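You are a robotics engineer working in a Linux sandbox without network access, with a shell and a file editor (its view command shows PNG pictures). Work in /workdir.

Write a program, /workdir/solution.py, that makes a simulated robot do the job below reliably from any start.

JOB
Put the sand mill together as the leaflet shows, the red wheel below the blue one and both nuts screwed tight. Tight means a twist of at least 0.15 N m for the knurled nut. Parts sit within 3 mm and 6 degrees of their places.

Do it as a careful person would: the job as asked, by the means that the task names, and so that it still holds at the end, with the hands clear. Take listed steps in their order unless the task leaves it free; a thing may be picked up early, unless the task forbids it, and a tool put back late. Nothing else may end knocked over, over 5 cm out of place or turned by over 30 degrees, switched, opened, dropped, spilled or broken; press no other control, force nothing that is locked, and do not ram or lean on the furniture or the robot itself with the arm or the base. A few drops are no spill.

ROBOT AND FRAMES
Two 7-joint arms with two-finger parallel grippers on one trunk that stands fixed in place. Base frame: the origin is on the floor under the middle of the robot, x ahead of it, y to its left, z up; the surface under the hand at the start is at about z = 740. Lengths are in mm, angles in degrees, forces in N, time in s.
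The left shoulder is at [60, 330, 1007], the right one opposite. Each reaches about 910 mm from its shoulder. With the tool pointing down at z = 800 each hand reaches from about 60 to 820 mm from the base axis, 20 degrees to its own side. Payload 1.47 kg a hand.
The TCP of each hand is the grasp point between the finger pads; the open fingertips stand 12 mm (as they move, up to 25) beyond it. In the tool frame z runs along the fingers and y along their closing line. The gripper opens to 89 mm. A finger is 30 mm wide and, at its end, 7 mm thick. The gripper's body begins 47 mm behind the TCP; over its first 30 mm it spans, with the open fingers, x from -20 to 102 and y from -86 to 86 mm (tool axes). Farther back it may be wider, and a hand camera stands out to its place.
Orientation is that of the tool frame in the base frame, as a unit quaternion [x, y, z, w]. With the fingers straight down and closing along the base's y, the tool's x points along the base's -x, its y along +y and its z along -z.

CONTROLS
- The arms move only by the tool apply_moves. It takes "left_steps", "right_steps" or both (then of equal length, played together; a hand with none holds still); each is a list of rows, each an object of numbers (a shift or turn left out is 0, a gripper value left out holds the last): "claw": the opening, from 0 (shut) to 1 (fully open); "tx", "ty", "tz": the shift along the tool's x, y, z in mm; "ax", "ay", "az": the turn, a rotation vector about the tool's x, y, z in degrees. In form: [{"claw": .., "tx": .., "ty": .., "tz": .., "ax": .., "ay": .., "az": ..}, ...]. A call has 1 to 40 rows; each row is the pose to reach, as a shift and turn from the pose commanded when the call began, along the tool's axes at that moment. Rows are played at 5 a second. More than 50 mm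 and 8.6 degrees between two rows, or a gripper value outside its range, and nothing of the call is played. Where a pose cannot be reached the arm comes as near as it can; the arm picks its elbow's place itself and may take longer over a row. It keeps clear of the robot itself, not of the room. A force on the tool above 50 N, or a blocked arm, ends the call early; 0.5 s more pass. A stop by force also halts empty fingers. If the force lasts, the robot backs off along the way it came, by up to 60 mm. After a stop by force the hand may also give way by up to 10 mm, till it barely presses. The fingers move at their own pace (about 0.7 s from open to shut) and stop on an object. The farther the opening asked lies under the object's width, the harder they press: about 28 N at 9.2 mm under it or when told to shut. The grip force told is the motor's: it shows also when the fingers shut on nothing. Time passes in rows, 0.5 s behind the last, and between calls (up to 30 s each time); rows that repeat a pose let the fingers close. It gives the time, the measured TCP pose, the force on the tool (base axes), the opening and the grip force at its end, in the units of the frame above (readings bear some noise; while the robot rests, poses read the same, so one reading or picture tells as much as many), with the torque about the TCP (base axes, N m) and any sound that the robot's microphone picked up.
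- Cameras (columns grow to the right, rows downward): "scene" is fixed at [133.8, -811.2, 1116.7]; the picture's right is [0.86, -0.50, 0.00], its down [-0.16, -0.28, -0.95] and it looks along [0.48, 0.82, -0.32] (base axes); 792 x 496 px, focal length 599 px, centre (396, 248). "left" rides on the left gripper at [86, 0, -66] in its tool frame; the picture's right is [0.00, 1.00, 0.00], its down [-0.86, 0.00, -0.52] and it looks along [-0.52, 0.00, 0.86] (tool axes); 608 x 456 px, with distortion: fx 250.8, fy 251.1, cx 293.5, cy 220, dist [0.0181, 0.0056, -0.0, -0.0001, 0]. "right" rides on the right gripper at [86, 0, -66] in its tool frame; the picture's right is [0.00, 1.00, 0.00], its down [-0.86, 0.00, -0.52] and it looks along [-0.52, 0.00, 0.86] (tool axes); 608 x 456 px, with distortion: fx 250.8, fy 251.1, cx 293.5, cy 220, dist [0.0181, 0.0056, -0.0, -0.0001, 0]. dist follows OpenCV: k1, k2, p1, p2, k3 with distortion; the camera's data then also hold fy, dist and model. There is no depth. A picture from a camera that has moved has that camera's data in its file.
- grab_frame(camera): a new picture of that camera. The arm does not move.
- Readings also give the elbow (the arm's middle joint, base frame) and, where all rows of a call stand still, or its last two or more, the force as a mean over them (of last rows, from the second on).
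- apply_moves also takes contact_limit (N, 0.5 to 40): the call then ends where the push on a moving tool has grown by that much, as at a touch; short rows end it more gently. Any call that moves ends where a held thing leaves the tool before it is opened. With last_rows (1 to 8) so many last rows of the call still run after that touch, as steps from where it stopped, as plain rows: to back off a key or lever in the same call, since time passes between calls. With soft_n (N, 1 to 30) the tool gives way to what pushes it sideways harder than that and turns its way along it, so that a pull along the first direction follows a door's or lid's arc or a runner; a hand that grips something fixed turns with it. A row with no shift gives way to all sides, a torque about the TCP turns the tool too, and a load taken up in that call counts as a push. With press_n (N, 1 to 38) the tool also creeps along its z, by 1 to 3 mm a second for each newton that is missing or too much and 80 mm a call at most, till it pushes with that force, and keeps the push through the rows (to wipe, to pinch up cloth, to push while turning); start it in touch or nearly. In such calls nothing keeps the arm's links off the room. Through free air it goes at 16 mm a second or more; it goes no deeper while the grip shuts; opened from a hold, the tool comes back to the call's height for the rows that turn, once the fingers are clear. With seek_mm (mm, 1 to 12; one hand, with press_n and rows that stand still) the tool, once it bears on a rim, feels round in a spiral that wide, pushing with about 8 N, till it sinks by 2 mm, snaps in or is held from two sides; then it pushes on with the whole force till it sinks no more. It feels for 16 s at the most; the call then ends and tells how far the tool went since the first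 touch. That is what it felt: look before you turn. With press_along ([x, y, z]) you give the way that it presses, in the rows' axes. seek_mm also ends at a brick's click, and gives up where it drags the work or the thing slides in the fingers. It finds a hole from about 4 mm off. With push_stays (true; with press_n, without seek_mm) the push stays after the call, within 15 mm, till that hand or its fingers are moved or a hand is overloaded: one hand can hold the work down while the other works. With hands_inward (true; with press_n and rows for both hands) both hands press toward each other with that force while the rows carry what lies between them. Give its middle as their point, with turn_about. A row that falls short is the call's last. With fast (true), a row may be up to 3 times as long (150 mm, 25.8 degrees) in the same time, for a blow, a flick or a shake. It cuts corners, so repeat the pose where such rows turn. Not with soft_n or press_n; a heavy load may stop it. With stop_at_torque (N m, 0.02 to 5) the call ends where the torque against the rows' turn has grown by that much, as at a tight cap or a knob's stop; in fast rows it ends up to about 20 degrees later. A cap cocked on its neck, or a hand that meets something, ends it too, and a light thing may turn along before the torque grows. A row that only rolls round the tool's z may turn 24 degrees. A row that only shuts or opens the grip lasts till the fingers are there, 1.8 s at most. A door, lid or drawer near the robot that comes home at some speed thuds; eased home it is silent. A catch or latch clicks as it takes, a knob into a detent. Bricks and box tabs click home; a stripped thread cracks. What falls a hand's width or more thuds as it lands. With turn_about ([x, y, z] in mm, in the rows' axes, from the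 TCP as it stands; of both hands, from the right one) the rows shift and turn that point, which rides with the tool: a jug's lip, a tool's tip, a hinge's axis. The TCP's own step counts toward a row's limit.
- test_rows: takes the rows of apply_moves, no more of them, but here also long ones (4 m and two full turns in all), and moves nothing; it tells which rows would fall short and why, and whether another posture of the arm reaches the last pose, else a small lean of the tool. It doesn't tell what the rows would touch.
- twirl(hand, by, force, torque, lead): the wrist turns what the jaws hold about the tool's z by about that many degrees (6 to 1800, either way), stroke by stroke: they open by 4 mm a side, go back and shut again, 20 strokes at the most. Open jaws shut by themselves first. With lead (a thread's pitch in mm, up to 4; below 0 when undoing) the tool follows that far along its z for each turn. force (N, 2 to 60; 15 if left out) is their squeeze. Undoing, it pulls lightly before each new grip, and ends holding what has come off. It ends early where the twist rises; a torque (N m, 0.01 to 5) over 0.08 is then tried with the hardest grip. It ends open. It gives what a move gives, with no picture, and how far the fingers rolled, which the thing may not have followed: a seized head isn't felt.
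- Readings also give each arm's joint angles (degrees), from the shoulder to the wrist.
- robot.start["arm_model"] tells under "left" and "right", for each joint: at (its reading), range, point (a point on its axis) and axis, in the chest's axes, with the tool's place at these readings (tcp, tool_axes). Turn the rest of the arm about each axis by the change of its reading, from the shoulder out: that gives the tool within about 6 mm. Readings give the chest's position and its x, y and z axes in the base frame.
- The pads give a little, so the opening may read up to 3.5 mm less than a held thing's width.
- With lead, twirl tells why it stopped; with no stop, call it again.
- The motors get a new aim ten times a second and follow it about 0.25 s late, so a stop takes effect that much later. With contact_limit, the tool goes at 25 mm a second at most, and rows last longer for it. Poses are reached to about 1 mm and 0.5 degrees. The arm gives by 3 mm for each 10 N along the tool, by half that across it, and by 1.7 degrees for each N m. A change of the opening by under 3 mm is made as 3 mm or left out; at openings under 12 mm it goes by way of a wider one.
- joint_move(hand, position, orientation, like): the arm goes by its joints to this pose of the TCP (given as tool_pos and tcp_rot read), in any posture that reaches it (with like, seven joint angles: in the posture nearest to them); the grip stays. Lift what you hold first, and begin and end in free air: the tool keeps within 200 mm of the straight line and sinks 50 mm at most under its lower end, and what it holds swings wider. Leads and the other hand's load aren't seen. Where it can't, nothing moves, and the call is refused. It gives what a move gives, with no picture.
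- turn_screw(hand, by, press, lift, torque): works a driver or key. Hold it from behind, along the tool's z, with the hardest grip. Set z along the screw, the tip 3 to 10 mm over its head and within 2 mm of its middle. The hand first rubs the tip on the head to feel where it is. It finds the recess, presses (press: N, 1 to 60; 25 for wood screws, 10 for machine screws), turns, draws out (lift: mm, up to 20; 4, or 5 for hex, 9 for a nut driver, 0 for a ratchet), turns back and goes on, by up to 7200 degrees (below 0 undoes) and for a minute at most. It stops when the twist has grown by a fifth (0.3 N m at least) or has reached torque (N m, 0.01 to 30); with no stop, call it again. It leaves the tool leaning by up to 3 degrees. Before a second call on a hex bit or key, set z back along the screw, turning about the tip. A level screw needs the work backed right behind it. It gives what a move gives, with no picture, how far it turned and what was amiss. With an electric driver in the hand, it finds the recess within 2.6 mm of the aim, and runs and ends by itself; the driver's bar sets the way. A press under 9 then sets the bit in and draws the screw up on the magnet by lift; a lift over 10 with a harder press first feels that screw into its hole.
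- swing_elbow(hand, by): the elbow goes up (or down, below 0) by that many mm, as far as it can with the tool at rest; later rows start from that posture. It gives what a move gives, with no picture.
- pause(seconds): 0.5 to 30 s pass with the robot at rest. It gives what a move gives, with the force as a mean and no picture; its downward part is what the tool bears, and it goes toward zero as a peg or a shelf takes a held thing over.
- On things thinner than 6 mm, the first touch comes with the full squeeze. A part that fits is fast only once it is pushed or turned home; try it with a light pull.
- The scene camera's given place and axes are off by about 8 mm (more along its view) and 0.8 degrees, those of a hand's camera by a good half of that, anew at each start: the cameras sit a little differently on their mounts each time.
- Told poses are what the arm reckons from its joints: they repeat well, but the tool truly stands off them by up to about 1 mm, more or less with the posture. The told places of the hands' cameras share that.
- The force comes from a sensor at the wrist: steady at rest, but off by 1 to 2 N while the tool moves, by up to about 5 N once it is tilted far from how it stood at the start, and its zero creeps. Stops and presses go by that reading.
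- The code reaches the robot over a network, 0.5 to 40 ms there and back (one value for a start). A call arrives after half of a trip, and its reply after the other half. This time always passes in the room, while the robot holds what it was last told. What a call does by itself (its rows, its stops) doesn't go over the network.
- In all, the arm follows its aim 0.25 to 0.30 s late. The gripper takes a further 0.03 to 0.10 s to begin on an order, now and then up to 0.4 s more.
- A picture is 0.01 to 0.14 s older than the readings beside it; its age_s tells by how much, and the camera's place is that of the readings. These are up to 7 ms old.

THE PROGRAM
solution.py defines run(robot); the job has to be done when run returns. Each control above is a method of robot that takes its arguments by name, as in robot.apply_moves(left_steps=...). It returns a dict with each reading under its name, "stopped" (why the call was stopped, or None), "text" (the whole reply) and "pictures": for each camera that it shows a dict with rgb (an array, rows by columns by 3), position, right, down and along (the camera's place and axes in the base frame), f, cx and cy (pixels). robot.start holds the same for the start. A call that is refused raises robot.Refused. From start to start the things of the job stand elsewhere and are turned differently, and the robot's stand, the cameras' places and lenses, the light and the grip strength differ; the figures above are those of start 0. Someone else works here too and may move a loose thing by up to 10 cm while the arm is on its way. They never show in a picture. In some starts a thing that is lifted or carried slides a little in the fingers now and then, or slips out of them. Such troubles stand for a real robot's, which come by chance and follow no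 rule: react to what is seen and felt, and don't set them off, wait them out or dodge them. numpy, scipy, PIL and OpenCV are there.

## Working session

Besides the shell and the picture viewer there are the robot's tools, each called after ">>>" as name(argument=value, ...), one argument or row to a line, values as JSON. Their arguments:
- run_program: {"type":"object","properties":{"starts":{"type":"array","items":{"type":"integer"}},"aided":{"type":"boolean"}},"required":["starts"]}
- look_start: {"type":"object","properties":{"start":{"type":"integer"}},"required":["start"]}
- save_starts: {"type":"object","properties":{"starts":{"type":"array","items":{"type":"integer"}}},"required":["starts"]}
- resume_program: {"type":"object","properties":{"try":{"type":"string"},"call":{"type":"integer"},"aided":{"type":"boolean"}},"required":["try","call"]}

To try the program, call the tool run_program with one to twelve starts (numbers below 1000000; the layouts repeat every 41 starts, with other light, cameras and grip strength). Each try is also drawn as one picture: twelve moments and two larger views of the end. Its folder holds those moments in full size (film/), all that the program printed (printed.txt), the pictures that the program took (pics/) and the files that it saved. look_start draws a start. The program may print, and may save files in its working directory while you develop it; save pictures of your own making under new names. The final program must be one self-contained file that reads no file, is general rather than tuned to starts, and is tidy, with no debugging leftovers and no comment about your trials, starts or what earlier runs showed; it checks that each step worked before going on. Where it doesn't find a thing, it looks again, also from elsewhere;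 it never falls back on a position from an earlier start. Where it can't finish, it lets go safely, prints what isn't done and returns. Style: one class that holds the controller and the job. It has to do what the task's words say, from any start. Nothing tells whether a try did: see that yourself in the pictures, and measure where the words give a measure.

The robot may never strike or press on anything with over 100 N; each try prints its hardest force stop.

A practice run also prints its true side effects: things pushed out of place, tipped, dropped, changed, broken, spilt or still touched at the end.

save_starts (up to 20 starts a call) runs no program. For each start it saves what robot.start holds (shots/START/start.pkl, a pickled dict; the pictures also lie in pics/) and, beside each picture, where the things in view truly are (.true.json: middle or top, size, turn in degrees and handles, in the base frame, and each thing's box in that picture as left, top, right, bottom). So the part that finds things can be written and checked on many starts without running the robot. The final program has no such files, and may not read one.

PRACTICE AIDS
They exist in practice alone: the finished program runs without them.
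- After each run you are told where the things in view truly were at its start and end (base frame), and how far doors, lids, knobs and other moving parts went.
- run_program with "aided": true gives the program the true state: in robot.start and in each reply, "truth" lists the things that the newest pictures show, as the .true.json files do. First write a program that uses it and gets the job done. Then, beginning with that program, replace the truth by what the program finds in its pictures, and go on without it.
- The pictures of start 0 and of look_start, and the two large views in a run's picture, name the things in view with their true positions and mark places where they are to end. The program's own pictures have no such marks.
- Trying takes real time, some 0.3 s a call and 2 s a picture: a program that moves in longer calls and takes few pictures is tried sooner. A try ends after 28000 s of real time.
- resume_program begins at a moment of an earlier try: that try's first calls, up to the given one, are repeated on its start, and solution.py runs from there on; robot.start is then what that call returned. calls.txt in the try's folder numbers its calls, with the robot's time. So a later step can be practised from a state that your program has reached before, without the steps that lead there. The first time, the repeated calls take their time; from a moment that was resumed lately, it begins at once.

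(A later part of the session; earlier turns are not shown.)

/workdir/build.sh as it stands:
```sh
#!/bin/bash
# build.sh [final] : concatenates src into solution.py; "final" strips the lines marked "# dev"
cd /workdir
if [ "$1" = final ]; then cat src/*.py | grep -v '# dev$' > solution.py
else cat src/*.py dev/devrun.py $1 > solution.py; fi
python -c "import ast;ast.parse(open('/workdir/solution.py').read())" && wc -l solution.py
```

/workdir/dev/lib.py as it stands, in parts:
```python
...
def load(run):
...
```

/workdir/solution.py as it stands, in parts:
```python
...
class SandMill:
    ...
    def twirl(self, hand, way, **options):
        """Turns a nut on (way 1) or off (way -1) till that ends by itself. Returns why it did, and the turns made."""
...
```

```bash
cd /workdir && sed -n 108,114p runs/051_start175/calls.txt; python3 - <<'EOF'
import json
print(json.load(open('/workdir/shots/11/pics/000_scene.true.json'))['things'][4])
EOF
cat > dev/x_watch.py <<'EOF'
import time


def run(robot):
    from PIL import Image
    for k in range(10):
        g = robot.grab_frame(camera="scene")
        t = g.get("truth")
        items = t if isinstance(t, list) else t.get("things", t)
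        print(g.get("time_s"), [(it["centre"], it["yaw"], it["tilt"]) for it in items if "wheel" in it["name"]])
        t0 = time.process_time()
        time.sleep(0.3)
EOF
cp dev/x_watch.py solution.py
```

```text
108 191.3 s apply_moves
109 192.5 s apply_moves
110 193.9 s apply_moves
111 193.9 s grab_frame
112 201.8 s joint_move
113 202.9 s pause
114 208.1 s joint_move
{'name': 'paddle wheel', 'centre': [421.0, 395.0, 768.0], 'size': [104.0, 56.0, 56.0], 'yaw': -179.0, 'tilt': 6, 'foot_top_z': [737.0, 798.0], 'box': [187, 192, 239, 216]}
```

>>> resume_program(
  try="051_start175",
  call=112,
  aided=true,
)

```text
start 175: the program ran to its end; ended at 205 s after 10 calls; force stops 0; side effects: mill low on the floor; picture: runs/052_start175/film.png
truly, at the start (base frame, mm): mill base middle [555.0, 79.0, 751.0], turned -90.0 degrees; catch tub middle [645.0, -87.0, 755.0], turned -27.0 degrees; mill side middle [592.0, 315.0, 847.0], turned -90.0 degrees; mill side middle [592.0, 245.0, 847.0], turned -90.0 degrees; paddle wheel middle [421.0, 395.0, 768.0], turned -179.0 degrees; paddle wheel middle [344.0, -22.0, 768.0], turned -49.0 degrees; mill bridge middle [520.0, -160.0, 763.0], turned -87.0 degrees; mill funnel middle [385.0, -236.0, 771.0], turned -45.0 degrees; mill sieve middle [399.0, -395.0, 750.0], turned -166.0 degrees; knurled nut middle [375.0, -121.0, 746.0], turned 87.0 degrees; knurled nut middle [563.0, -57.0, 746.0], turned 8.0 degrees
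truly, at the end (base frame, mm): mill base middle [552.0, 81.0, 751.0], turned -90.0 degrees; catch tub middle [540.0, 82.0, 772.0], turned -90.0 degrees; mill side middle [551.0, 40.0, 847.0], turned -90.0 degrees; mill side middle [551.0, 123.0, 847.0], turned -90.0 degrees; paddle wheel middle [128.0, 954.0, 28.0], turned 156.0 degrees; paddle wheel middle [344.0, -22.0, 768.0], turned -49.0 degrees; mill bridge middle [520.0, -160.0, 763.0], turned -87.0 degrees; mill funnel middle [385.0, -236.0, 771.0], turned -45.0 degrees; mill sieve middle [399.0, -395.0, 750.0], turned -166.0 degrees; knurled nut middle [375.0, -121.0, 746.0], turned 87.0 degrees; knurled nut middle [563.0, -57.0, 746.0], turned 8.0 degrees; leaflet middle [822.0, 47.0, 873.0], turned -95.0 degrees
None [([375.0, 96.0, 772.0], -24.0, 141), ([344.0, -22.0, 768.0], -49.0, 6)]
None [([344.0, 70.0, 772.0], -76.0, 76), ([344.0, -22.0, 768.0], -49.0, 6)]
None [([308.0, 76.0, 772.0], -123.0, 36), ([344.0, -22.0, 768.0], -49.0, 6)]
None [([257.0, 109.0, 681.0], -155.0, 94), ([344.0, -22.0, 768.0], -49.0, 6)]
None [([134.0, 187.0, 80.0], -103.0, 82), ([344.0, -22.0, 768.0], -49.0, 6)]
None [([-21.0, 364.0, 50.0], -151.0, 39), ([344.0, -22.0, 768.0], -49.0, 6)]
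None [([-45.0, 547.0, 32.0], -178.0, 60), ([344.0, -22.0, 768.0], -49.0, 6)]
None [([20.0, 699.0, 31.0], 164.0, 102), ([344.0, -22.0, 768.0], -49.0, 6)]
None [([72.0, 829.0, 28.0], 156.0, 176), ([344.0, -22.0, 768.0], -49.0, 6)]
None [([128.0, 954.0, 28.0], 156.0, 97), ([344.0, -22.0, 768.0], -49.0, 6)]
```

```bash
cd /workdir && cp -r src src_051 && ./build.sh final && awk 'length>120' solution.py | wc -l; grep -c -E "log\(|log_|snap\(|# dev|pickle|truth" solution.py
```

```text
1815 solution.py
0
0
```

>>> run_program(
  starts=[181,182,183,184,185,186,187,188,189,190,191,192],
)

```text
start 181: the program ran to its end; ended at 836 s after 316 calls; force stops 0; side effects: none; picture: runs/053_start181/film.png
truly, at the start (base frame, mm): mill base middle [477.0, -106.0, 751.0], turned 4.0 degrees; catch tub middle [415.0, -290.0, 755.0], turned -12.0 degrees; mill side middle [592.0, 165.0, 847.0], turned -90.0 degrees; mill side middle [592.0, 95.0, 847.0], turned -90.0 degrees; paddle wheel middle [623.0, 248.0, 768.0], turned -38.0 degrees; paddle wheel middle [506.0, 253.0, 768.0], turned -72.0 degrees; mill bridge middle [511.0, -299.0, 763.0], turned -87.0 degrees; mill funnel middle [322.0, -460.0, 771.0], turned 2.0 degrees; mill sieve middle [454.0, -409.0, 750.0], turned -96.0 degrees; knurled nut middle [675.0, -324.0, 746.0], turned 80.0 degrees; knurled nut middle [462.0, -522.0, 746.0], turned 98.0 degrees
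truly, at the end (base frame, mm): mill base middle [474.0, -110.0, 751.0], turned 4.0 degrees; catch tub middle [474.0, -122.0, 772.0], turned 4.0 degrees; mill side middle [516.0, -109.0, 847.0], turned 3.0 degrees; mill side middle [433.0, -114.0, 847.0], turned 4.0 degrees; paddle wheel middle [476.0, -141.0, 824.0], turned -176.0 degrees; paddle wheel middle [474.0, -98.0, 884.0], turned -176.0 degrees; mill bridge middle [474.0, -93.0, 932.0], turned 4.0 degrees; mill funnel middle [475.0, -108.0, 954.0], turned 56.0 degrees; mill sieve middle [474.0, -108.0, 986.0], turned 167.0 degrees; knurled nut middle [431.0, -78.0, 943.0], turned 73.0 degrees; knurled nut middle [514.0, -72.0, 943.0], turned -151.0 degrees
Setback: the mill isn't where it was
The sand mill is built, and both nuts are tight.

start 182: the program ran to its end; ended at 779 s after 278 calls; force stops 0; side effects: none; picture: runs/053_start182/film.png
truly, at the start (base frame, mm): mill base middle [545.0, -4.0, 751.0], turned 59.0 degrees; catch tub middle [749.0, 12.0, 755.0], turned -92.0 degrees; mill side middle [692.0, 265.0, 847.0], turned -90.0 degrees; mill side middle [692.0, 195.0, 847.0], turned -90.0 degrees; paddle wheel middle [726.0, 138.0, 768.0], turned 7.0 degrees; paddle wheel middle [514.0, 343.0, 768.0], turned 154.0 degrees; mill bridge middle [620.0, -210.0, 763.0], turned -87.0 degrees; mill funnel middle [730.0, -147.0, 771.0], turned 11.0 degrees; mill sieve middle [563.0, -402.0, 750.0], turned -59.0 degrees; knurled nut middle [505.0, -166.0, 746.0], turned -64.0 degrees; knurled nut middle [557.0, -204.0, 746.0], turned 143.0 degrees
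truly, at the end (base frame, mm): mill base middle [547.0, -8.0, 751.0], turned 59.0 degrees; catch tub middle [557.0, -15.0, 772.0], turned -31.0 degrees; mill side middle [569.0, 27.0, 848.0], turned 59.0 degrees; mill side middle [527.0, -44.0, 847.0], turned 59.0 degrees; paddle wheel middle [573.0, -24.0, 824.0], turned 60.0 degrees; paddle wheel middle [537.0, -3.0, 884.0], turned -121.0 degrees; mill bridge middle [534.0, 0.0, 932.0], turned 59.0 degrees; mill funnel middle [547.0, -8.0, 954.0], turned -136.0 degrees; mill sieve middle [548.0, -8.0, 986.0], turned -15.0 degrees; knurled nut middle [496.0, -26.0, 943.0], turned -36.0 degrees; knurled nut middle [538.0, 45.0, 943.0], turned -175.0 degrees
The sand mill is built, and both nuts are tight.

start 183: the program ran to its end; ended at 1201 s after 531 calls; force stops 0; side effects: mill nut0 on the floor; picture: runs/053_start183/film.png
truly, at the start (base frame, mm): mill base middle [566.0, 60.0, 751.0], turned 111.0 degrees; catch tub middle [649.0, -183.0, 755.0], turned 149.0 degrees; mill side middle [592.0, 265.0, 847.0], turned -90.0 degrees; mill side middle [592.0, 195.0, 847.0], turned -90.0 degrees; paddle wheel middle [571.0, 364.0, 768.0], turned -56.0 degrees; paddle wheel middle [358.0, 73.0, 768.0], turned -15.0 degrees; mill bridge middle [517.0, -217.0, 763.0], turned -92.0 degrees; mill funnel middle [376.0, -125.0, 771.0], turned 13.0 degrees; mill sieve middle [624.0, -280.0, 750.0], turned 118.0 degrees; knurled nut middle [353.0, -211.0, 746.0], turned -111.0 degrees; knurled nut middle [481.0, -127.0, 746.0], turned -109.0 degrees
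truly, at the end (base frame, mm): mill base middle [572.0, 58.0, 751.0], turned 110.0 degrees; mill side middle [558.0, 97.0, 847.0], turned 110.0 degrees; mill side middle [587.0, 20.0, 847.0], turned 110.0 degrees; paddle wheel middle [600.0, 70.0, 824.0], turned -70.0 degrees; paddle wheel middle [560.0, 55.0, 884.0], turned -70.0 degrees; mill bridge middle [556.0, 52.0, 932.0], turned 111.0 degrees; mill funnel middle [376.0, -125.0, 771.0], turned 13.0 degrees; mill sieve middle [624.0, -280.0, 750.0], turned 118.0 degrees; knurled nut middle [553.0, 7.0, 943.0], turned 166.0 degrees
Setback: the red wheel has slipped out of the fingers
Setback: the nut 2 has slipped out of the fingers
Setback: the nut 2 isn't where it was
Setback: the nut 2 isn't where it was
Setback: the nut 2 isn't where it was
Setback: the nut 2 isn't where it was
Setback: the nut 2 isn't where it was
Setback: the nut 2 isn't where it was
Setback: the nut 2 isn't where it was
Setback: the nut 2 isn't where it was
Setback: the nut 2 isn't where it was
Not in place: nut 2, funnel, sieve

start 184: the program ran to its end; ended at 1806 s after 688 calls; force stops 0; side effects: mill nut1 on the floor; picture: runs/053_start184/film.png
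truly, at the start (base frame, mm): mill base middle [583.0, 82.0, 751.0], turned 77.0 degrees; catch tub middle [698.0, -243.0, 755.0], turned 23.0 degrees; mill side middle [642.0, 365.0, 847.0], turned -90.0 degrees; mill side middle [642.0, 295.0, 847.0], turned -90.0 degrees; paddle wheel middle [387.0, 427.0, 768.0], turned 61.0 degrees; paddle wheel middle [569.0, 459.0, 768.0], turned 99.0 degrees; mill bridge middle [569.0, -100.0, 763.0], turned -92.0 degrees; mill funnel middle [421.0, 71.0, 771.0], turned 151.0 degrees; mill sieve middle [654.0, -114.0, 750.0], turned -88.0 degrees; knurled nut middle [563.0, 211.0, 746.0], turned 81.0 degrees; knurled nut middle [732.0, -24.0, 746.0], turned -89.0 degrees
truly, at the end (base frame, mm): mill base middle [543.0, 132.0, 751.0], turned 78.0 degrees; catch tub middle [552.0, 131.0, 772.0], turned -102.0 degrees; mill side middle [552.0, 173.0, 848.0], turned 78.0 degrees; mill side middle [535.0, 92.0, 848.0], turned 78.0 degrees; paddle wheel middle [572.0, 127.0, 824.0], turned 78.0 degrees; paddle wheel middle [531.0, 136.0, 884.0], turned 78.0 degrees; mill bridge middle [527.0, 136.0, 932.0], turned 77.0 degrees; mill funnel middle [421.0, 71.0, 771.0], turned 151.0 degrees; mill sieve middle [654.0, -114.0, 750.0], turned -88.0 degrees; knurled nut middle [499.0, 99.0, 943.0], turned 100.0 degrees
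Setback: the nut 2 has slipped out of the fingers
Setback: stopped (left hand): the held thing left the tool; the commanded pose is now the measured one
Setback: the tub can't be found
Setback: the tub can't be found
Setback: the tub can't be found
Setback: the tub can't be found
Setback: the tub can't be found
Setback: the tub can't be found
Setback: the tub can't be found
Setback: the tub can't be found
Not in place: tub, red wheel, blue wheel, nut 2, funnel, sieve

start 185: the program ran to its end; ended at 781 s after 287 calls; force stops 0; side effects: none; picture: runs/053_start185/film.png
truly, at the start (base frame, mm): mill base middle [555.0, 74.0, 751.0], turned -60.0 degrees; catch tub middle [381.0, -159.0, 755.0], turned 11.0 degrees; mill side middle [592.0, 315.0, 847.0], turned -90.0 degrees; mill side middle [592.0, 245.0, 847.0], turned -90.0 degrees; paddle wheel middle [540.0, 406.0, 768.0], turned 111.0 degrees; paddle wheel middle [403.0, 136.0, 768.0], turned -83.0 degrees; mill bridge middle [520.0, -160.0, 763.0], turned -87.0 degrees; mill funnel middle [651.0, -256.0, 771.0], turned 9.0 degrees; mill sieve middle [373.0, -18.0, 750.0], turned 49.0 degrees; knurled nut middle [634.0, -74.0, 746.0], turned 75.0 degrees; knurled nut middle [608.0, -146.0, 746.0], turned 49.0 degrees
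truly, at the end (base frame, mm): mill base middle [560.0, 73.0, 751.0], turned -60.0 degrees; catch tub middle [552.0, 68.0, 772.0], turned 120.0 degrees; mill side middle [581.0, 37.0, 847.0], turned -60.0 degrees; mill side middle [538.0, 108.0, 847.0], turned -59.0 degrees; paddle wheel middle [535.0, 57.0, 824.0], turned -59.0 degrees; paddle wheel middle [570.0, 80.0, 884.0], turned 121.0 degrees; mill bridge middle [575.0, 81.0, 932.0], turned -60.0 degrees; mill funnel middle [563.0, 74.0, 954.0], turned 118.0 degrees; mill sieve middle [562.0, 74.0, 986.0], turned 164.0 degrees; knurled nut middle [612.0, 55.0, 943.0], turned 30.0 degrees; knurled nut middle [570.0, 127.0, 943.0], turned 38.0 degrees
The sand mill is built, and both nuts are tight.

start 186: the program ran to its end; ended at 952 s after 381 calls; force stops 0; side effects: none; picture: runs/053_start186/film.png
truly, at the start (base frame, mm): mill base middle [679.0, -29.0, 751.0], turned -25.0 degrees; catch tub middle [755.0, -256.0, 755.0], turned -136.0 degrees; mill side middle [692.0, 215.0, 847.0], turned -90.0 degrees; mill side middle [692.0, 145.0, 847.0], turned -90.0 degrees; paddle wheel middle [452.0, 2.0, 768.0], turned -34.0 degrees; paddle wheel middle [497.0, 194.0, 774.0], turned 171.0 degrees; mill bridge middle [620.0, -260.0, 763.0], turned -87.0 degrees; mill funnel middle [626.0, -443.0, 771.0], turned -103.0 degrees; mill sieve middle [515.0, -202.0, 750.0], turned -61.0 degrees; knurled nut middle [684.0, -270.0, 746.0], turned -35.0 degrees; knurled nut middle [738.0, -167.0, 746.0], turned -110.0 degrees
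truly, at the end (base frame, mm): mill base middle [574.0, -27.0, 751.0], turned -24.0 degrees; catch tub middle [571.0, -37.0, 772.0], turned -24.0 degrees; mill side middle [612.0, -45.0, 847.0], turned -24.0 degrees; mill side middle [536.0, -11.0, 847.0], turned -24.0 degrees; paddle wheel middle [563.0, -55.0, 824.0], turned 156.0 degrees; paddle wheel middle [580.0, -16.0, 884.0], turned 156.0 degrees; mill bridge middle [582.0, -12.0, 932.0], turned -25.0 degrees; mill funnel middle [575.0, -26.0, 954.0], turned 107.0 degrees; mill sieve middle [575.0, -26.0, 986.0], turned -8.0 degrees; knurled nut middle [627.0, -12.0, 943.0], turned 101.0 degrees; knurled nut middle [551.0, 22.0, 943.0], turned 22.0 degrees
Setback: the funnel has slipped out of the fingers
The sand mill is built, and both nuts are tight.

start 187: the program ran to its end; ended at 758 s after 287 calls; force stops 0; side effects: none; picture: runs/053_start187/film.png
truly, at the start (base frame, mm): mill base middle [644.0, -40.0, 751.0], turned -94.0 degrees; catch tub middle [685.0, -247.0, 755.0], turned 153.0 degrees; mill side middle [642.0, 165.0, 847.0], turned -90.0 degrees; mill side middle [642.0, 95.0, 847.0], turned -90.0 degrees; paddle wheel middle [461.0, -27.0, 768.0], turned 25.0 degrees; paddle wheel middle [394.0, 213.0, 768.0], turned -131.0 degrees; mill bridge middle [570.0, -310.0, 763.0], turned -87.0 degrees; mill funnel middle [589.0, -200.0, 771.0], turned 127.0 degrees; mill sieve middle [443.0, -510.0, 750.0], turned -73.0 degrees; knurled nut middle [479.0, -175.0, 746.0], turned -22.0 degrees; knurled nut middle [679.0, -168.0, 746.0], turned 135.0 degrees
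truly, at the end (base frame, mm): mill base middle [597.0, -31.0, 751.0], turned -95.0 degrees; catch tub middle [587.0, -31.0, 772.0], turned -95.0 degrees; mill side middle [593.0, -72.0, 848.0], turned -95.0 degrees; mill side middle [599.0, 10.0, 848.0], turned -95.0 degrees; paddle wheel middle [567.0, -29.0, 824.0], turned -94.0 degrees; paddle wheel middle [609.0, -32.0, 884.0], turned -95.0 degrees; mill bridge middle [613.0, -33.0, 932.0], turned -94.0 degrees; mill funnel middle [599.0, -32.0, 954.0], turned -75.0 degrees; mill sieve middle [599.0, -32.0, 986.0], turned -124.0 degrees; knurled nut middle [629.0, -75.0, 943.0], turned 33.0 degrees; knurled nut middle [635.0, 7.0, 943.0], turned -152.0 degrees
The sand mill is built, and both nuts are tight.

start 188: the program ran to its end; ended at 768 s after 286 calls; force stops 0; side effects: none; picture: runs/053_start188/film.png
truly, at the start (base frame, mm): mill base middle [576.0, -13.0, 751.0], turned -5.0 degrees; catch tub middle [590.0, -352.0, 755.0], turned -177.0 degrees; mill side middle [542.0, 215.0, 847.0], turned -90.0 degrees; mill side middle [542.0, 145.0, 847.0], turned -90.0 degrees; paddle wheel middle [389.0, -105.0, 768.0], turned -82.0 degrees; paddle wheel middle [345.0, 91.0, 768.0], turned -156.0 degrees; mill bridge middle [473.0, -258.0, 763.0], turned -91.0 degrees; mill funnel middle [575.0, -260.0, 771.0], turned -161.0 degrees; mill sieve middle [332.0, -351.0, 750.0], turned 23.0 degrees; knurled nut middle [422.0, -8.0, 746.0], turned -128.0 degrees; knurled nut middle [342.0, -465.0, 746.0], turned -3.0 degrees
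truly, at the end (base frame, mm): mill base middle [570.0, -17.0, 751.0], turned -6.0 degrees; catch tub middle [569.0, -28.0, 772.0], turned -96.0 degrees; mill side middle [611.0, -22.0, 848.0], turned -6.0 degrees; mill side middle [529.0, -14.0, 847.0], turned -6.0 degrees; paddle wheel middle [568.0, -47.0, 824.0], turned -6.0 degrees; paddle wheel middle [572.0, -5.0, 884.0], turned 174.0 degrees; mill bridge middle [572.0, 0.0, 932.0], turned -5.0 degrees; mill funnel middle [571.0, -15.0, 954.0], turned -52.0 degrees; mill sieve middle [572.0, -14.0, 986.0], turned 165.0 degrees; knurled nut middle [615.0, 14.0, 943.0], turned -86.0 degrees; knurled nut middle [533.0, 23.0, 943.0], turned -178.0 degrees
The sand mill is built, and both nuts are tight.

start 189: the program ran to its end; ended at 782 s after 282 calls; force stops 0; side effects: none; picture: runs/053_start189/film.png
truly, at the start (base frame, mm): mill base middle [569.0, -58.0, 751.0], turned 180.0 degrees; catch tub middle [686.0, -361.0, 755.0], turned 90.0 degrees; mill side middle [592.0, 165.0, 847.0], turned -90.0 degrees; mill side middle [592.0, 95.0, 847.0], turned -90.0 degrees; paddle wheel middle [341.0, 26.0, 768.0], turned 91.0 degrees; paddle wheel middle [642.0, 248.0, 768.0], turned 71.0 degrees; mill bridge middle [526.0, -303.0, 763.0], turned -91.0 degrees; mill funnel middle [612.0, -489.0, 771.0], turned -95.0 degrees; mill sieve middle [422.0, -378.0, 750.0], turned 11.0 degrees; knurled nut middle [613.0, -340.0, 746.0], turned -105.0 degrees; knurled nut middle [702.0, -44.0, 746.0], turned -179.0 degrees
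truly, at the end (base frame, mm): mill base middle [573.0, -61.0, 751.0], turned 180.0 degrees; catch tub middle [574.0, -51.0, 772.0], turned 90.0 degrees; mill side middle [532.0, -59.0, 847.0], turned 180.0 degrees; mill side middle [614.0, -60.0, 847.0], turned 180.0 degrees; paddle wheel middle [573.0, -31.0, 824.0], turned 0.0 degrees; paddle wheel middle [573.0, -73.0, 884.0], turned 0.0 degrees; mill bridge middle [573.0, -77.0, 932.0], turned 179.0 degrees; mill funnel middle [573.0, -62.0, 954.0], turned -7.0 degrees; mill sieve middle [573.0, -63.0, 986.0], turned 38.0 degrees; knurled nut middle [532.0, -96.0, 943.0], turned -114.0 degrees; knurled nut middle [614.0, -96.0, 943.0], turned -156.0 degrees
The sand mill is built, and both nuts are tight.

start 190: the program ran to its end; ended at 833 s after 313 calls; force stops 0; side effects: none; picture: runs/053_start190/film.png
truly, at the start (base frame, mm): mill base middle [434.0, -9.0, 751.0], turned -92.0 degrees; catch tub middle [316.0, -498.0, 755.0], turned 45.0 degrees; mill side middle [542.0, 215.0, 847.0], turned -90.0 degrees; mill side middle [542.0, 145.0, 847.0], turned -90.0 degrees; paddle wheel middle [294.0, 259.0, 768.0], turned -135.0 degrees; paddle wheel middle [623.0, -11.0, 768.0], turned 122.0 degrees; mill bridge middle [470.0, -260.0, 763.0], turned -87.0 degrees; mill funnel middle [558.0, -445.0, 771.0], turned -7.0 degrees; mill sieve middle [386.0, -204.0, 750.0], turned -94.0 degrees; knurled nut middle [392.0, -290.0, 746.0], turned 35.0 degrees; knurled nut middle [635.0, -384.0, 746.0], turned 151.0 degrees
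truly, at the end (base frame, mm): mill base middle [430.0, -5.0, 751.0], turned -93.0 degrees; catch tub middle [419.0, -4.0, 772.0], turned 87.0 degrees; mill side middle [427.0, -46.0, 847.0], turned -93.0 degrees; mill side middle [431.0, 36.0, 847.0], turned -93.0 degrees; paddle wheel middle [400.0, -3.0, 824.0], turned -93.0 degrees; paddle wheel middle [442.0, -5.0, 884.0], turned 87.0 degrees; mill bridge middle [446.0, -6.0, 932.0], turned -93.0 degrees; mill funnel middle [431.0, -6.0, 954.0], turned 136.0 degrees; mill sieve middle [432.0, -5.0, 986.0], turned 129.0 degrees; knurled nut middle [464.0, -48.0, 943.0], turned -54.0 degrees; knurled nut middle [468.0, 34.0, 943.0], turned 27.0 degrees
Setback: the blue wheel isn't between the pads
The sand mill is built, and both nuts are tight.

start 191: the program ran to its end; ended at 781 s after 268 calls; force stops 0; side effects: none; picture: runs/053_start191/film.png
truly, at the start (base frame, mm): mill base middle [480.0, -14.0, 751.0], turned 85.0 degrees; catch tub middle [637.0, -44.0, 755.0], turned -93.0 degrees; mill side middle [642.0, 265.0, 847.0], turned -90.0 degrees; mill side middle [642.0, 195.0, 847.0], turned -90.0 degrees; paddle wheel middle [399.0, 141.0, 768.0], turned 119.0 degrees; paddle wheel middle [639.0, 352.0, 768.0], turned -90.0 degrees; mill bridge middle [570.0, -210.0, 763.0], turned -87.0 degrees; mill funnel middle [813.0, -249.0, 771.0], turned 9.0 degrees; mill sieve middle [488.0, -325.0, 750.0], turned -87.0 degrees; knurled nut middle [501.0, -192.0, 746.0], turned 3.0 degrees; knurled nut middle [665.0, 131.0, 746.0], turned 101.0 degrees
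truly, at the end (base frame, mm): mill base middle [485.0, -17.0, 751.0], turned 85.0 degrees; mill side middle [489.0, 24.0, 847.0], turned 85.0 degrees; mill side middle [483.0, -58.0, 847.0], turned 85.0 degrees; paddle wheel middle [515.0, -19.0, 824.0], turned -95.0 degrees; paddle wheel middle [472.0, -16.0, 884.0], turned 85.0 degrees; mill bridge middle [468.0, -16.0, 932.0], turned 85.0 degrees; mill funnel middle [483.0, -17.0, 954.0], turned 135.0 degrees; knurled nut middle [446.0, -55.0, 943.0], turned -108.0 degrees; knurled nut middle [453.0, 27.0, 943.0], turned -93.0 degrees
The sand mill is built, and both nuts are tight.

start 192: the program ran to its end; ended at 896 s after 346 calls; force stops 0; side effects: none; picture: runs/053_start192/film.png
truly, at the start (base frame, mm): mill base middle [487.0, 92.0, 751.0], turned 21.0 degrees; catch tub middle [621.0, -236.0, 755.0], turned -42.0 degrees; mill side middle [542.0, 315.0, 847.0], turned -90.0 degrees; mill side middle [542.0, 245.0, 847.0], turned -90.0 degrees; paddle wheel middle [287.0, 15.0, 768.0], turned 102.0 degrees; paddle wheel middle [316.0, 140.0, 768.0], turned 4.0 degrees; mill bridge middle [470.0, -160.0, 763.0], turned -87.0 degrees; mill funnel middle [521.0, -382.0, 771.0], turned -14.0 degrees; mill sieve middle [343.0, -183.0, 750.0], turned 118.0 degrees; knurled nut middle [446.0, -374.0, 746.0], turned -67.0 degrees; knurled nut middle [323.0, -112.0, 746.0], turned 106.0 degrees; leaflet middle [759.0, 155.0, 873.0], turned -95.0 degrees
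truly, at the end (base frame, mm): mill base middle [482.0, 93.0, 751.0], turned 21.0 degrees; catch tub middle [485.0, 84.0, 772.0], turned 111.0 degrees; mill side middle [521.0, 107.0, 848.0], turned 21.0 degrees; mill side middle [444.0, 77.0, 847.0], turned 21.0 degrees; paddle wheel middle [493.0, 65.0, 824.0], turned -158.0 degrees; paddle wheel middle [477.0, 104.0, 884.0], turned 22.0 degrees; mill bridge middle [477.0, 109.0, 932.0], turned 21.0 degrees; mill funnel middle [482.0, 95.0, 954.0], turned -12.0 degrees; mill sieve middle [482.0, 96.0, 986.0], turned -56.0 degrees; knurled nut middle [431.0, 111.0, 943.0], turned -73.0 degrees; knurled nut middle [508.0, 141.0, 943.0], turned 115.0 degrees
Setback: the side 2 isn't where it was
The sand mill is built, and both nuts are tight.
```

View /workdir/runs/053_start184/film.png

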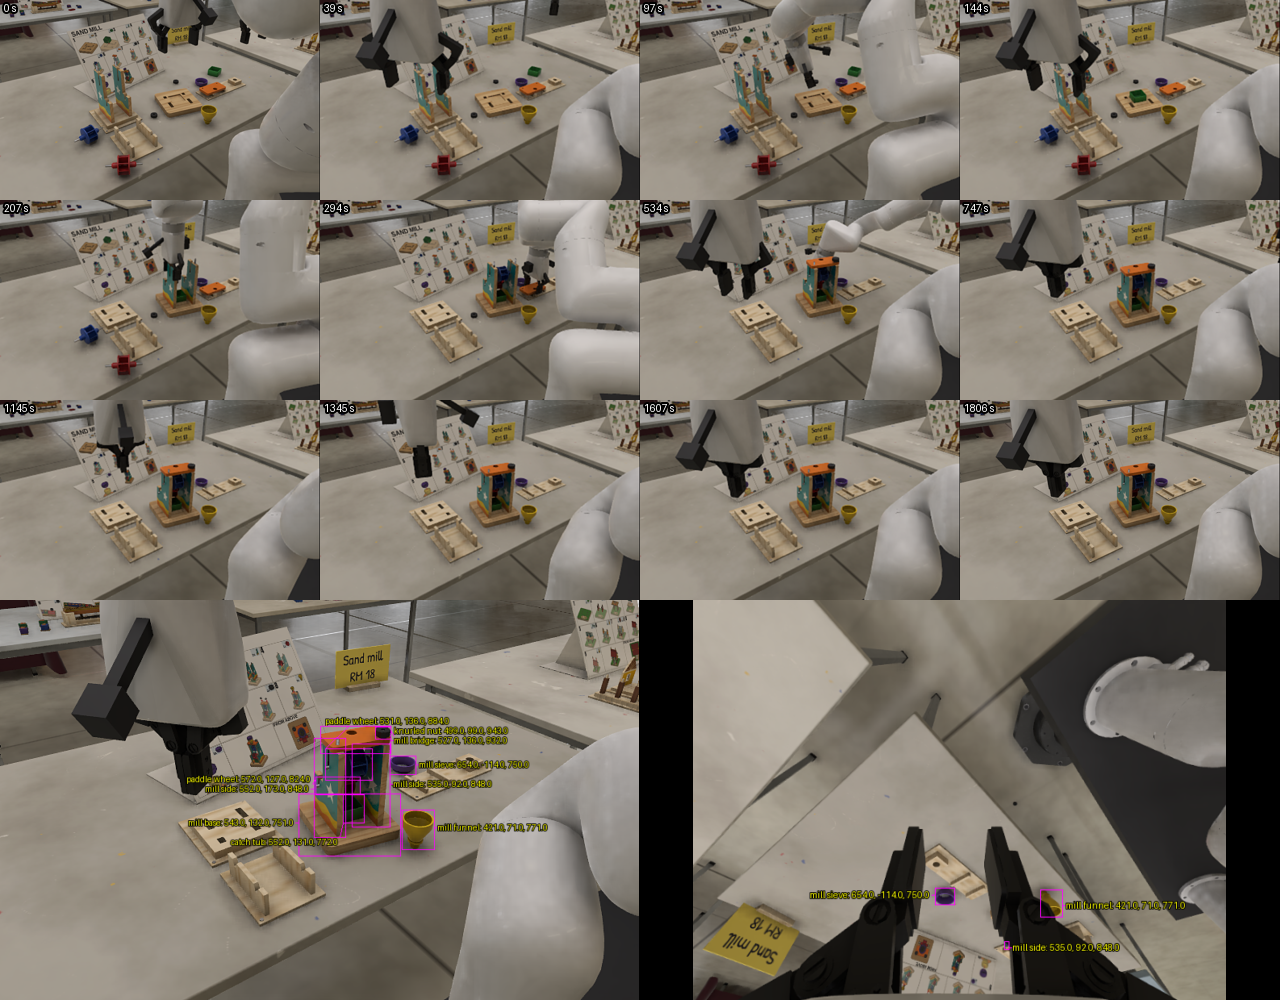

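```bash
cd /workdir && cp solution.py dev/final_053.py; for s in 183 184; do echo == $s; grep -B7 pause runs/053_start$s/calls.txt | head -26 | tr '\n' ';'; echo; done
```

```text
== 183
112 216.8 s grab_frame;113 217.7 s apply_moves;114 222.1 s apply_moves;115 223.3 s apply_moves;116 224.7 s apply_moves;117 224.7 s grab_frame;118 225.6 s apply_moves;119 226.7 s pause;--;248 591.7 s grab_frame;249 593.1 s apply_moves;250 594.8 s apply_moves;251 594.8 s grab_frame;252 603.3 s apply_moves;253 603.3 s grab_frame;254 621.2 s twirl;255 622.3 s pause;--;283 676.4 s grab_frame;284 679.4 s joint_move;285 679.5 s grab_frame;286 687.4 s apply_moves;287 692.4 s joint_move;288 695.1 s joint_move;289 695.1 s grab_frame;290 696.2 s pause;
== 184
298 645.6 s apply_moves;299 646.4 s apply_moves;300 647.1 s apply_moves;301 647.9 s apply_moves;302 649.3 s apply_moves;303 649.3 s grab_frame;304 670.4 s twirl;305 671.4 s pause;306 672.7 s joint_move;307 673.7 s pause;--;350 779.1 s grab_frame;351 781.6 s joint_move;352 781.6 s grab_frame;353 783.2 s joint_move;354 783.2 s grab_frame;355 785.2 s joint_move;356 785.2 s grab_frame;357 816.2 s pause;--;395 913.0 s grab_frame;396 915.5 s joint_move;397 915.5 s grab_frame;398 917.9 s joint_move;399 918.0 s grab_frame;400 920.6 s joint_move;
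```

```bash
cd /workdir && sed -n 236,255p runs/053_start183/calls.txt | tr '\n' ';'; echo; sed -n 262,304p runs/053_start184/calls.txt | tr '\n' ';'; echo; ls runs/053_start183/pics/*.png | xargs -n1 basename | sed -n 60,76p | tr '\n' ' '; echo;  ls runs/053_start184/pics/*.png | xargs -n1 basename | sed -n 60,80p | tr '\n' ' '
cat > dev/x_see.py <<'EOF'
def run(robot):
    s = robot.pause(seconds=0.5)
    hand = min(("left", "right"), key=lambda h: s[h + "_tool_pos"][2])

    def show(r):
        print(r["time_s"], r[hand + "_tool_pos"], r[hand + "_tcp_rot"], r[hand + "_ft_force"], r[hand + "_ft_torque"], r[hand + "_grip_width"], r["stopped"], r.get("fingers rolled"), r.get("strokes"))
        t = robot.grab_frame(camera=hand).get("truth")
        items = t if isinstance(t, list) else t.get("things", t)
        print("    ", [(it["name"][-6:], it["centre"], it["yaw"], it["tilt"]) for it in items if it["name"][-3:] in ("nut", "dge", "ase")])

    show(s)
    for k in range(3):
        r = robot.twirl(hand=hand, by=100, lead=1.0, force=15, torque=0.08)
        show(r)
EOF
cp dev/x_see.py solution.py
```

```text
236 574.6 s joint_move;237 575.7 s joint_move;238 575.7 s grab_frame;239 576.6 s apply_moves;240 581.0 s apply_moves;241 582.1 s apply_moves;242 583.5 s apply_moves;243 583.5 s grab_frame;244 587.0 s joint_move;245 589.3 s joint_move;246 589.3 s grab_frame;247 591.7 s apply_moves;248 591.7 s grab_frame;249 593.1 s apply_moves;250 594.8 s apply_moves;251 594.8 s grab_frame;252 603.3 s apply_moves;253 603.3 s grab_frame;254 621.2 s twirl;255 622.3 s pause;
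262 598.3 s apply_moves;263 599.0 s apply_moves;264 599.8 s apply_moves;265 600.6 s apply_moves;266 602.0 s apply_moves;267 602.0 s grab_frame;268 610.5 s apply_moves;269 610.5 s grab_frame;270 611.5 s apply_moves;271 611.5 s grab_frame;272 612.8 s apply_moves;273 613.5 s apply_moves;274 614.3 s apply_moves;275 615.1 s apply_moves;276 616.0 s apply_moves;277 616.7 s apply_moves;278 618.1 s apply_moves;279 618.2 s grab_frame;280 626.6 s apply_moves;281 626.6 s grab_frame;282 627.6 s apply_moves;283 627.6 s grab_frame;284 628.7 s apply_moves;285 628.7 s grab_frame;286 630.0 s apply_moves;287 630.8 s apply_moves;288 632.2 s apply_moves;289 632.3 s grab_frame;290 640.7 s apply_moves;291 640.7 s grab_frame;292 641.7 s apply_moves;293 641.7 s grab_frame;294 642.8 s apply_moves;295 642.8 s grab_frame;296 644.1 s apply_moves;297 644.8 s apply_moves;298 645.6 s apply_moves;299 646.4 s apply_moves;300 647.1 s apply_moves;301 647.9 s apply_moves;302 649.3 s apply_moves;303 649.3 s grab_frame;304 670.4 s twirl;
230_right.png 232_right.png 238_right.png 244_right.png 249_right.png 253_right.png 255_right.png 276_right.png 281_right.png 285_right.png 287_right.png 290_right.png 292_right.png 299_left.png 301_left.png 303_left.png 305_left.png 
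279_left.png 282_left.png 284_left.png 292_left.png 295_left.png 297_left.png 305_left.png 307_left.png 309_left.png 317_left.png 320_left.png 322_left.png 324_left.png 328_left.png 330_left.png 332_left.png 334_left.png 342_left.png 349_left.png 351_left.png 353_left.png 
```

>>> resume_program(
  try="053_start183",
  call=253,
  aided=true,
)

```text
start 183: the program ran to its end; ended at 654 s after 8 calls; force stops 0; side effects: mill nut0 on the floor; picture: runs/054_start183/film.png
truly, at the start (base frame, mm): mill base middle [566.0, 60.0, 751.0], turned 111.0 degrees; catch tub middle [649.0, -183.0, 755.0], turned 149.0 degrees; mill side middle [592.0, 265.0, 847.0], turned -90.0 degrees; mill side middle [592.0, 195.0, 847.0], turned -90.0 degrees; paddle wheel middle [571.0, 364.0, 768.0], turned -56.0 degrees; paddle wheel middle [358.0, 73.0, 768.0], turned -15.0 degrees; mill bridge middle [517.0, -217.0, 763.0], turned -92.0 degrees; mill funnel middle [376.0, -125.0, 771.0], turned 13.0 degrees; mill sieve middle [624.0, -280.0, 750.0], turned 118.0 degrees; knurled nut middle [353.0, -211.0, 746.0], turned -111.0 degrees; knurled nut middle [481.0, -127.0, 746.0], turned -109.0 degrees
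truly, at the end (base frame, mm): mill base middle [572.0, 58.0, 751.0], turned 110.0 degrees; catch tub middle [582.0, 61.0, 772.0], turned 110.0 degrees; mill side middle [559.0, 97.0, 848.0], turned 110.0 degrees; mill side middle [587.0, 20.0, 848.0], turned 110.0 degrees; paddle wheel middle [600.0, 68.0, 824.0], turned -69.0 degrees; paddle wheel middle [560.0, 52.0, 884.0], turned -69.0 degrees; mill bridge middle [556.0, 52.0, 932.0], turned 111.0 degrees; mill funnel middle [376.0, -125.0, 771.0], turned 13.0 degrees; mill sieve middle [624.0, -280.0, 750.0], turned 118.0 degrees; knurled nut middle [264.0, -505.0, 6.0], turned -119.0 degrees; knurled nut middle [553.0, 7.0, 943.0], turned 166.0 degrees; leaflet middle [871.0, -83.0, 873.0], turned -89.0 degrees
604.4 [526.5, 82.0, 972.3] [0.821, -0.571, 0.004, -0.002] [2.0, 0.6, 5.9] [-0.01, 0.1, -0.03] 25.2 None None None
     [('l base', [572.0, 58.0, 751.0], 110.0, 0), ('bridge', [556.0, 52.0, 932.0], 111.0, 0), ('ed nut', [526.0, 82.0, 955.0], 97.0, 0), ('ed nut', [553.0, 7.0, 943.0], 166.0, 0)]
620.5 [524.3, 83.2, 969.4] [0.868, -0.496, 0.0, 0.0] [1.5, 0.0, -0.2] [0.03, 0.13, -0.03] 5.6 the grip shut on nothing 50.0 1
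     [('l base', [572.0, 58.0, 751.0], 110.0, 0), ('bridge', [556.0, 52.0, 932.0], 111.0, 0), ('ed nut', [264.0, -505.0, 6.0], -119.0, 0), ('ed nut', [553.0, 7.0, 943.0], 166.0, 0)]
634.0 [524.4, 82.7, 969.3] [-0.647, 0.762, 0.003, 0.0] [1.2, 0.4, -0.2] [-0.03, 0.15, -0.02] 12.9 None 100.0 2
     [('l base', [572.0, 58.0, 751.0], 110.0, 0), ('bridge', [556.0, 52.0, 932.0], 111.0, 0), ('ed nut', [264.0, -505.0, 6.0], -119.0, 0), ('ed nut', [553.0, 7.0, 943.0], 166.0, 0)]
654.1 [524.6, 82.7, 969.3] [0.77, -0.638, -0.002, -0.001] [0.8, 0.3, -0.2] [-0.03, 0.09, -0.01] 12.9 None 100.0 2
     [('l base', [572.0, 58.0, 751.0], 110.0, 0), ('bridge', [556.0, 52.0, 932.0], 111.0, 0), ('ed nut', [264.0, -505.0, 6.0], -119.0, 0), ('ed nut', [553.0, 7.0, 943.0], 166.0, 0)]
```

>>> resume_program(
  try="053_start184",
  call=303,
  aided=true,
)

```text
start 184: the program ran to its end; ended at 680 s after 8 calls; force stops 0; side effects: none; picture: runs/055_start184/film.png
truly, at the start (base frame, mm): mill base middle [583.0, 82.0, 751.0], turned 77.0 degrees; catch tub middle [698.0, -243.0, 755.0], turned 23.0 degrees; mill side middle [642.0, 365.0, 847.0], turned -90.0 degrees; mill side middle [642.0, 295.0, 847.0], turned -90.0 degrees; paddle wheel middle [387.0, 427.0, 768.0], turned 61.0 degrees; paddle wheel middle [569.0, 459.0, 768.0], turned 99.0 degrees; mill bridge middle [569.0, -100.0, 763.0], turned -92.0 degrees; mill funnel middle [421.0, 71.0, 771.0], turned 151.0 degrees; mill sieve middle [654.0, -114.0, 750.0], turned -88.0 degrees; knurled nut middle [563.0, 211.0, 746.0], turned 81.0 degrees; knurled nut middle [732.0, -24.0, 746.0], turned -89.0 degrees
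truly, at the end (base frame, mm): mill base middle [579.0, 80.0, 751.0], turned 76.0 degrees; catch tub middle [589.0, 77.0, 772.0], turned -104.0 degrees; mill side middle [590.0, 120.0, 848.0], turned 76.0 degrees; mill side middle [570.0, 40.0, 848.0], turned 77.0 degrees; paddle wheel middle [609.0, 74.0, 824.0], turned 76.0 degrees; paddle wheel middle [567.0, 84.0, 884.0], turned 76.0 degrees; mill bridge middle [563.0, 84.0, 932.0], turned 75.0 degrees; mill funnel middle [421.0, 71.0, 771.0], turned 151.0 degrees; mill sieve middle [654.0, -114.0, 750.0], turned -88.0 degrees; knurled nut middle [535.0, 48.0, 943.0], turned 98.0 degrees; knurled nut middle [554.0, 129.0, 949.0], turned -149.0 degrees; leaflet middle [917.0, 162.0, 873.0], turned -76.0 degrees
650.4 [555.5, 129.5, 972.4] [0.786, 0.618, 0.006, -0.005] [-0.1, -0.1, 0.1] [0.04, -0.03, 0.02] 25.3 None None None
     [('l base', [579.0, 80.0, 751.0], 76.0, 0), ('bridge', [564.0, 84.0, 932.0], 75.0, 0), ('ed nut', [535.0, 48.0, 943.0], 98.0, 0), ('ed nut', [555.0, 130.0, 954.0], 152.0, 0)]
657.7 [554.1, 128.8, 972.1] [0.978, -0.206, 0.002, -0.009] [-0.1, -0.2, 0.0] [0.04, -0.04, 0.01] 38.0 None 100.0 2
     [('l base', [579.0, 80.0, 751.0], 76.0, 0), ('bridge', [564.0, 84.0, 932.0], 75.0, 0), ('ed nut', [535.0, 48.0, 943.0], 98.0, 0), ('ed nut', [555.0, 129.0, 949.0], 51.0, 0)]
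665.3 [554.6, 128.7, 971.8] [-0.472, 0.882, 0.005, 0.007] [0.0, -0.4, 0.0] [0.07, -0.02, 0.03] 38.4 None 100.0 2
     [('l base', [579.0, 80.0, 751.0], 76.0, 0), ('bridge', [563.0, 84.0, 932.0], 75.0, 0), ('ed nut', [535.0, 48.0, 943.0], 98.0, 0), ('ed nut', [554.0, 129.0, 949.0], -49.0, 0)]
679.7 [554.8, 128.4, 971.3] [-0.144, 0.99, 0.003, 0.008] [0.1, -0.2, 0.2] [0.05, 0.0, 0.03] 38.4 None 100.0 2
     [('l base', [579.0, 80.0, 751.0], 76.0, 0), ('bridge', [563.0, 84.0, 932.0], 75.0, 0), ('ed nut', [535.0, 48.0, 943.0], 98.0, 0), ('ed nut', [554.0, 129.0, 949.0], -149.0, 0)]
```

```bash
cd /workdir && cat build.sh && wc -l src/*.py
```

```text
#!/bin/bash
# build.sh [final] : concatenates src into solution.py; "final" strips the lines marked "# dev"
cd /workdir
if [ "$1" = final ]; then cat src/*.py | grep -v '# dev$' > solution.py
else cat src/*.py dev/devrun.py $1 > solution.py; fi
python -c "import ast;ast.parse(open('/workdir/solution.py').read())" && wc -l solution.py
  283 src/10_geom.py
  140 src/15_arm.py
  415 src/20_vision.py
  138 src/30_parts.py
  207 src/40_plans.py
  661 src/50_job.py
 1844 total
```

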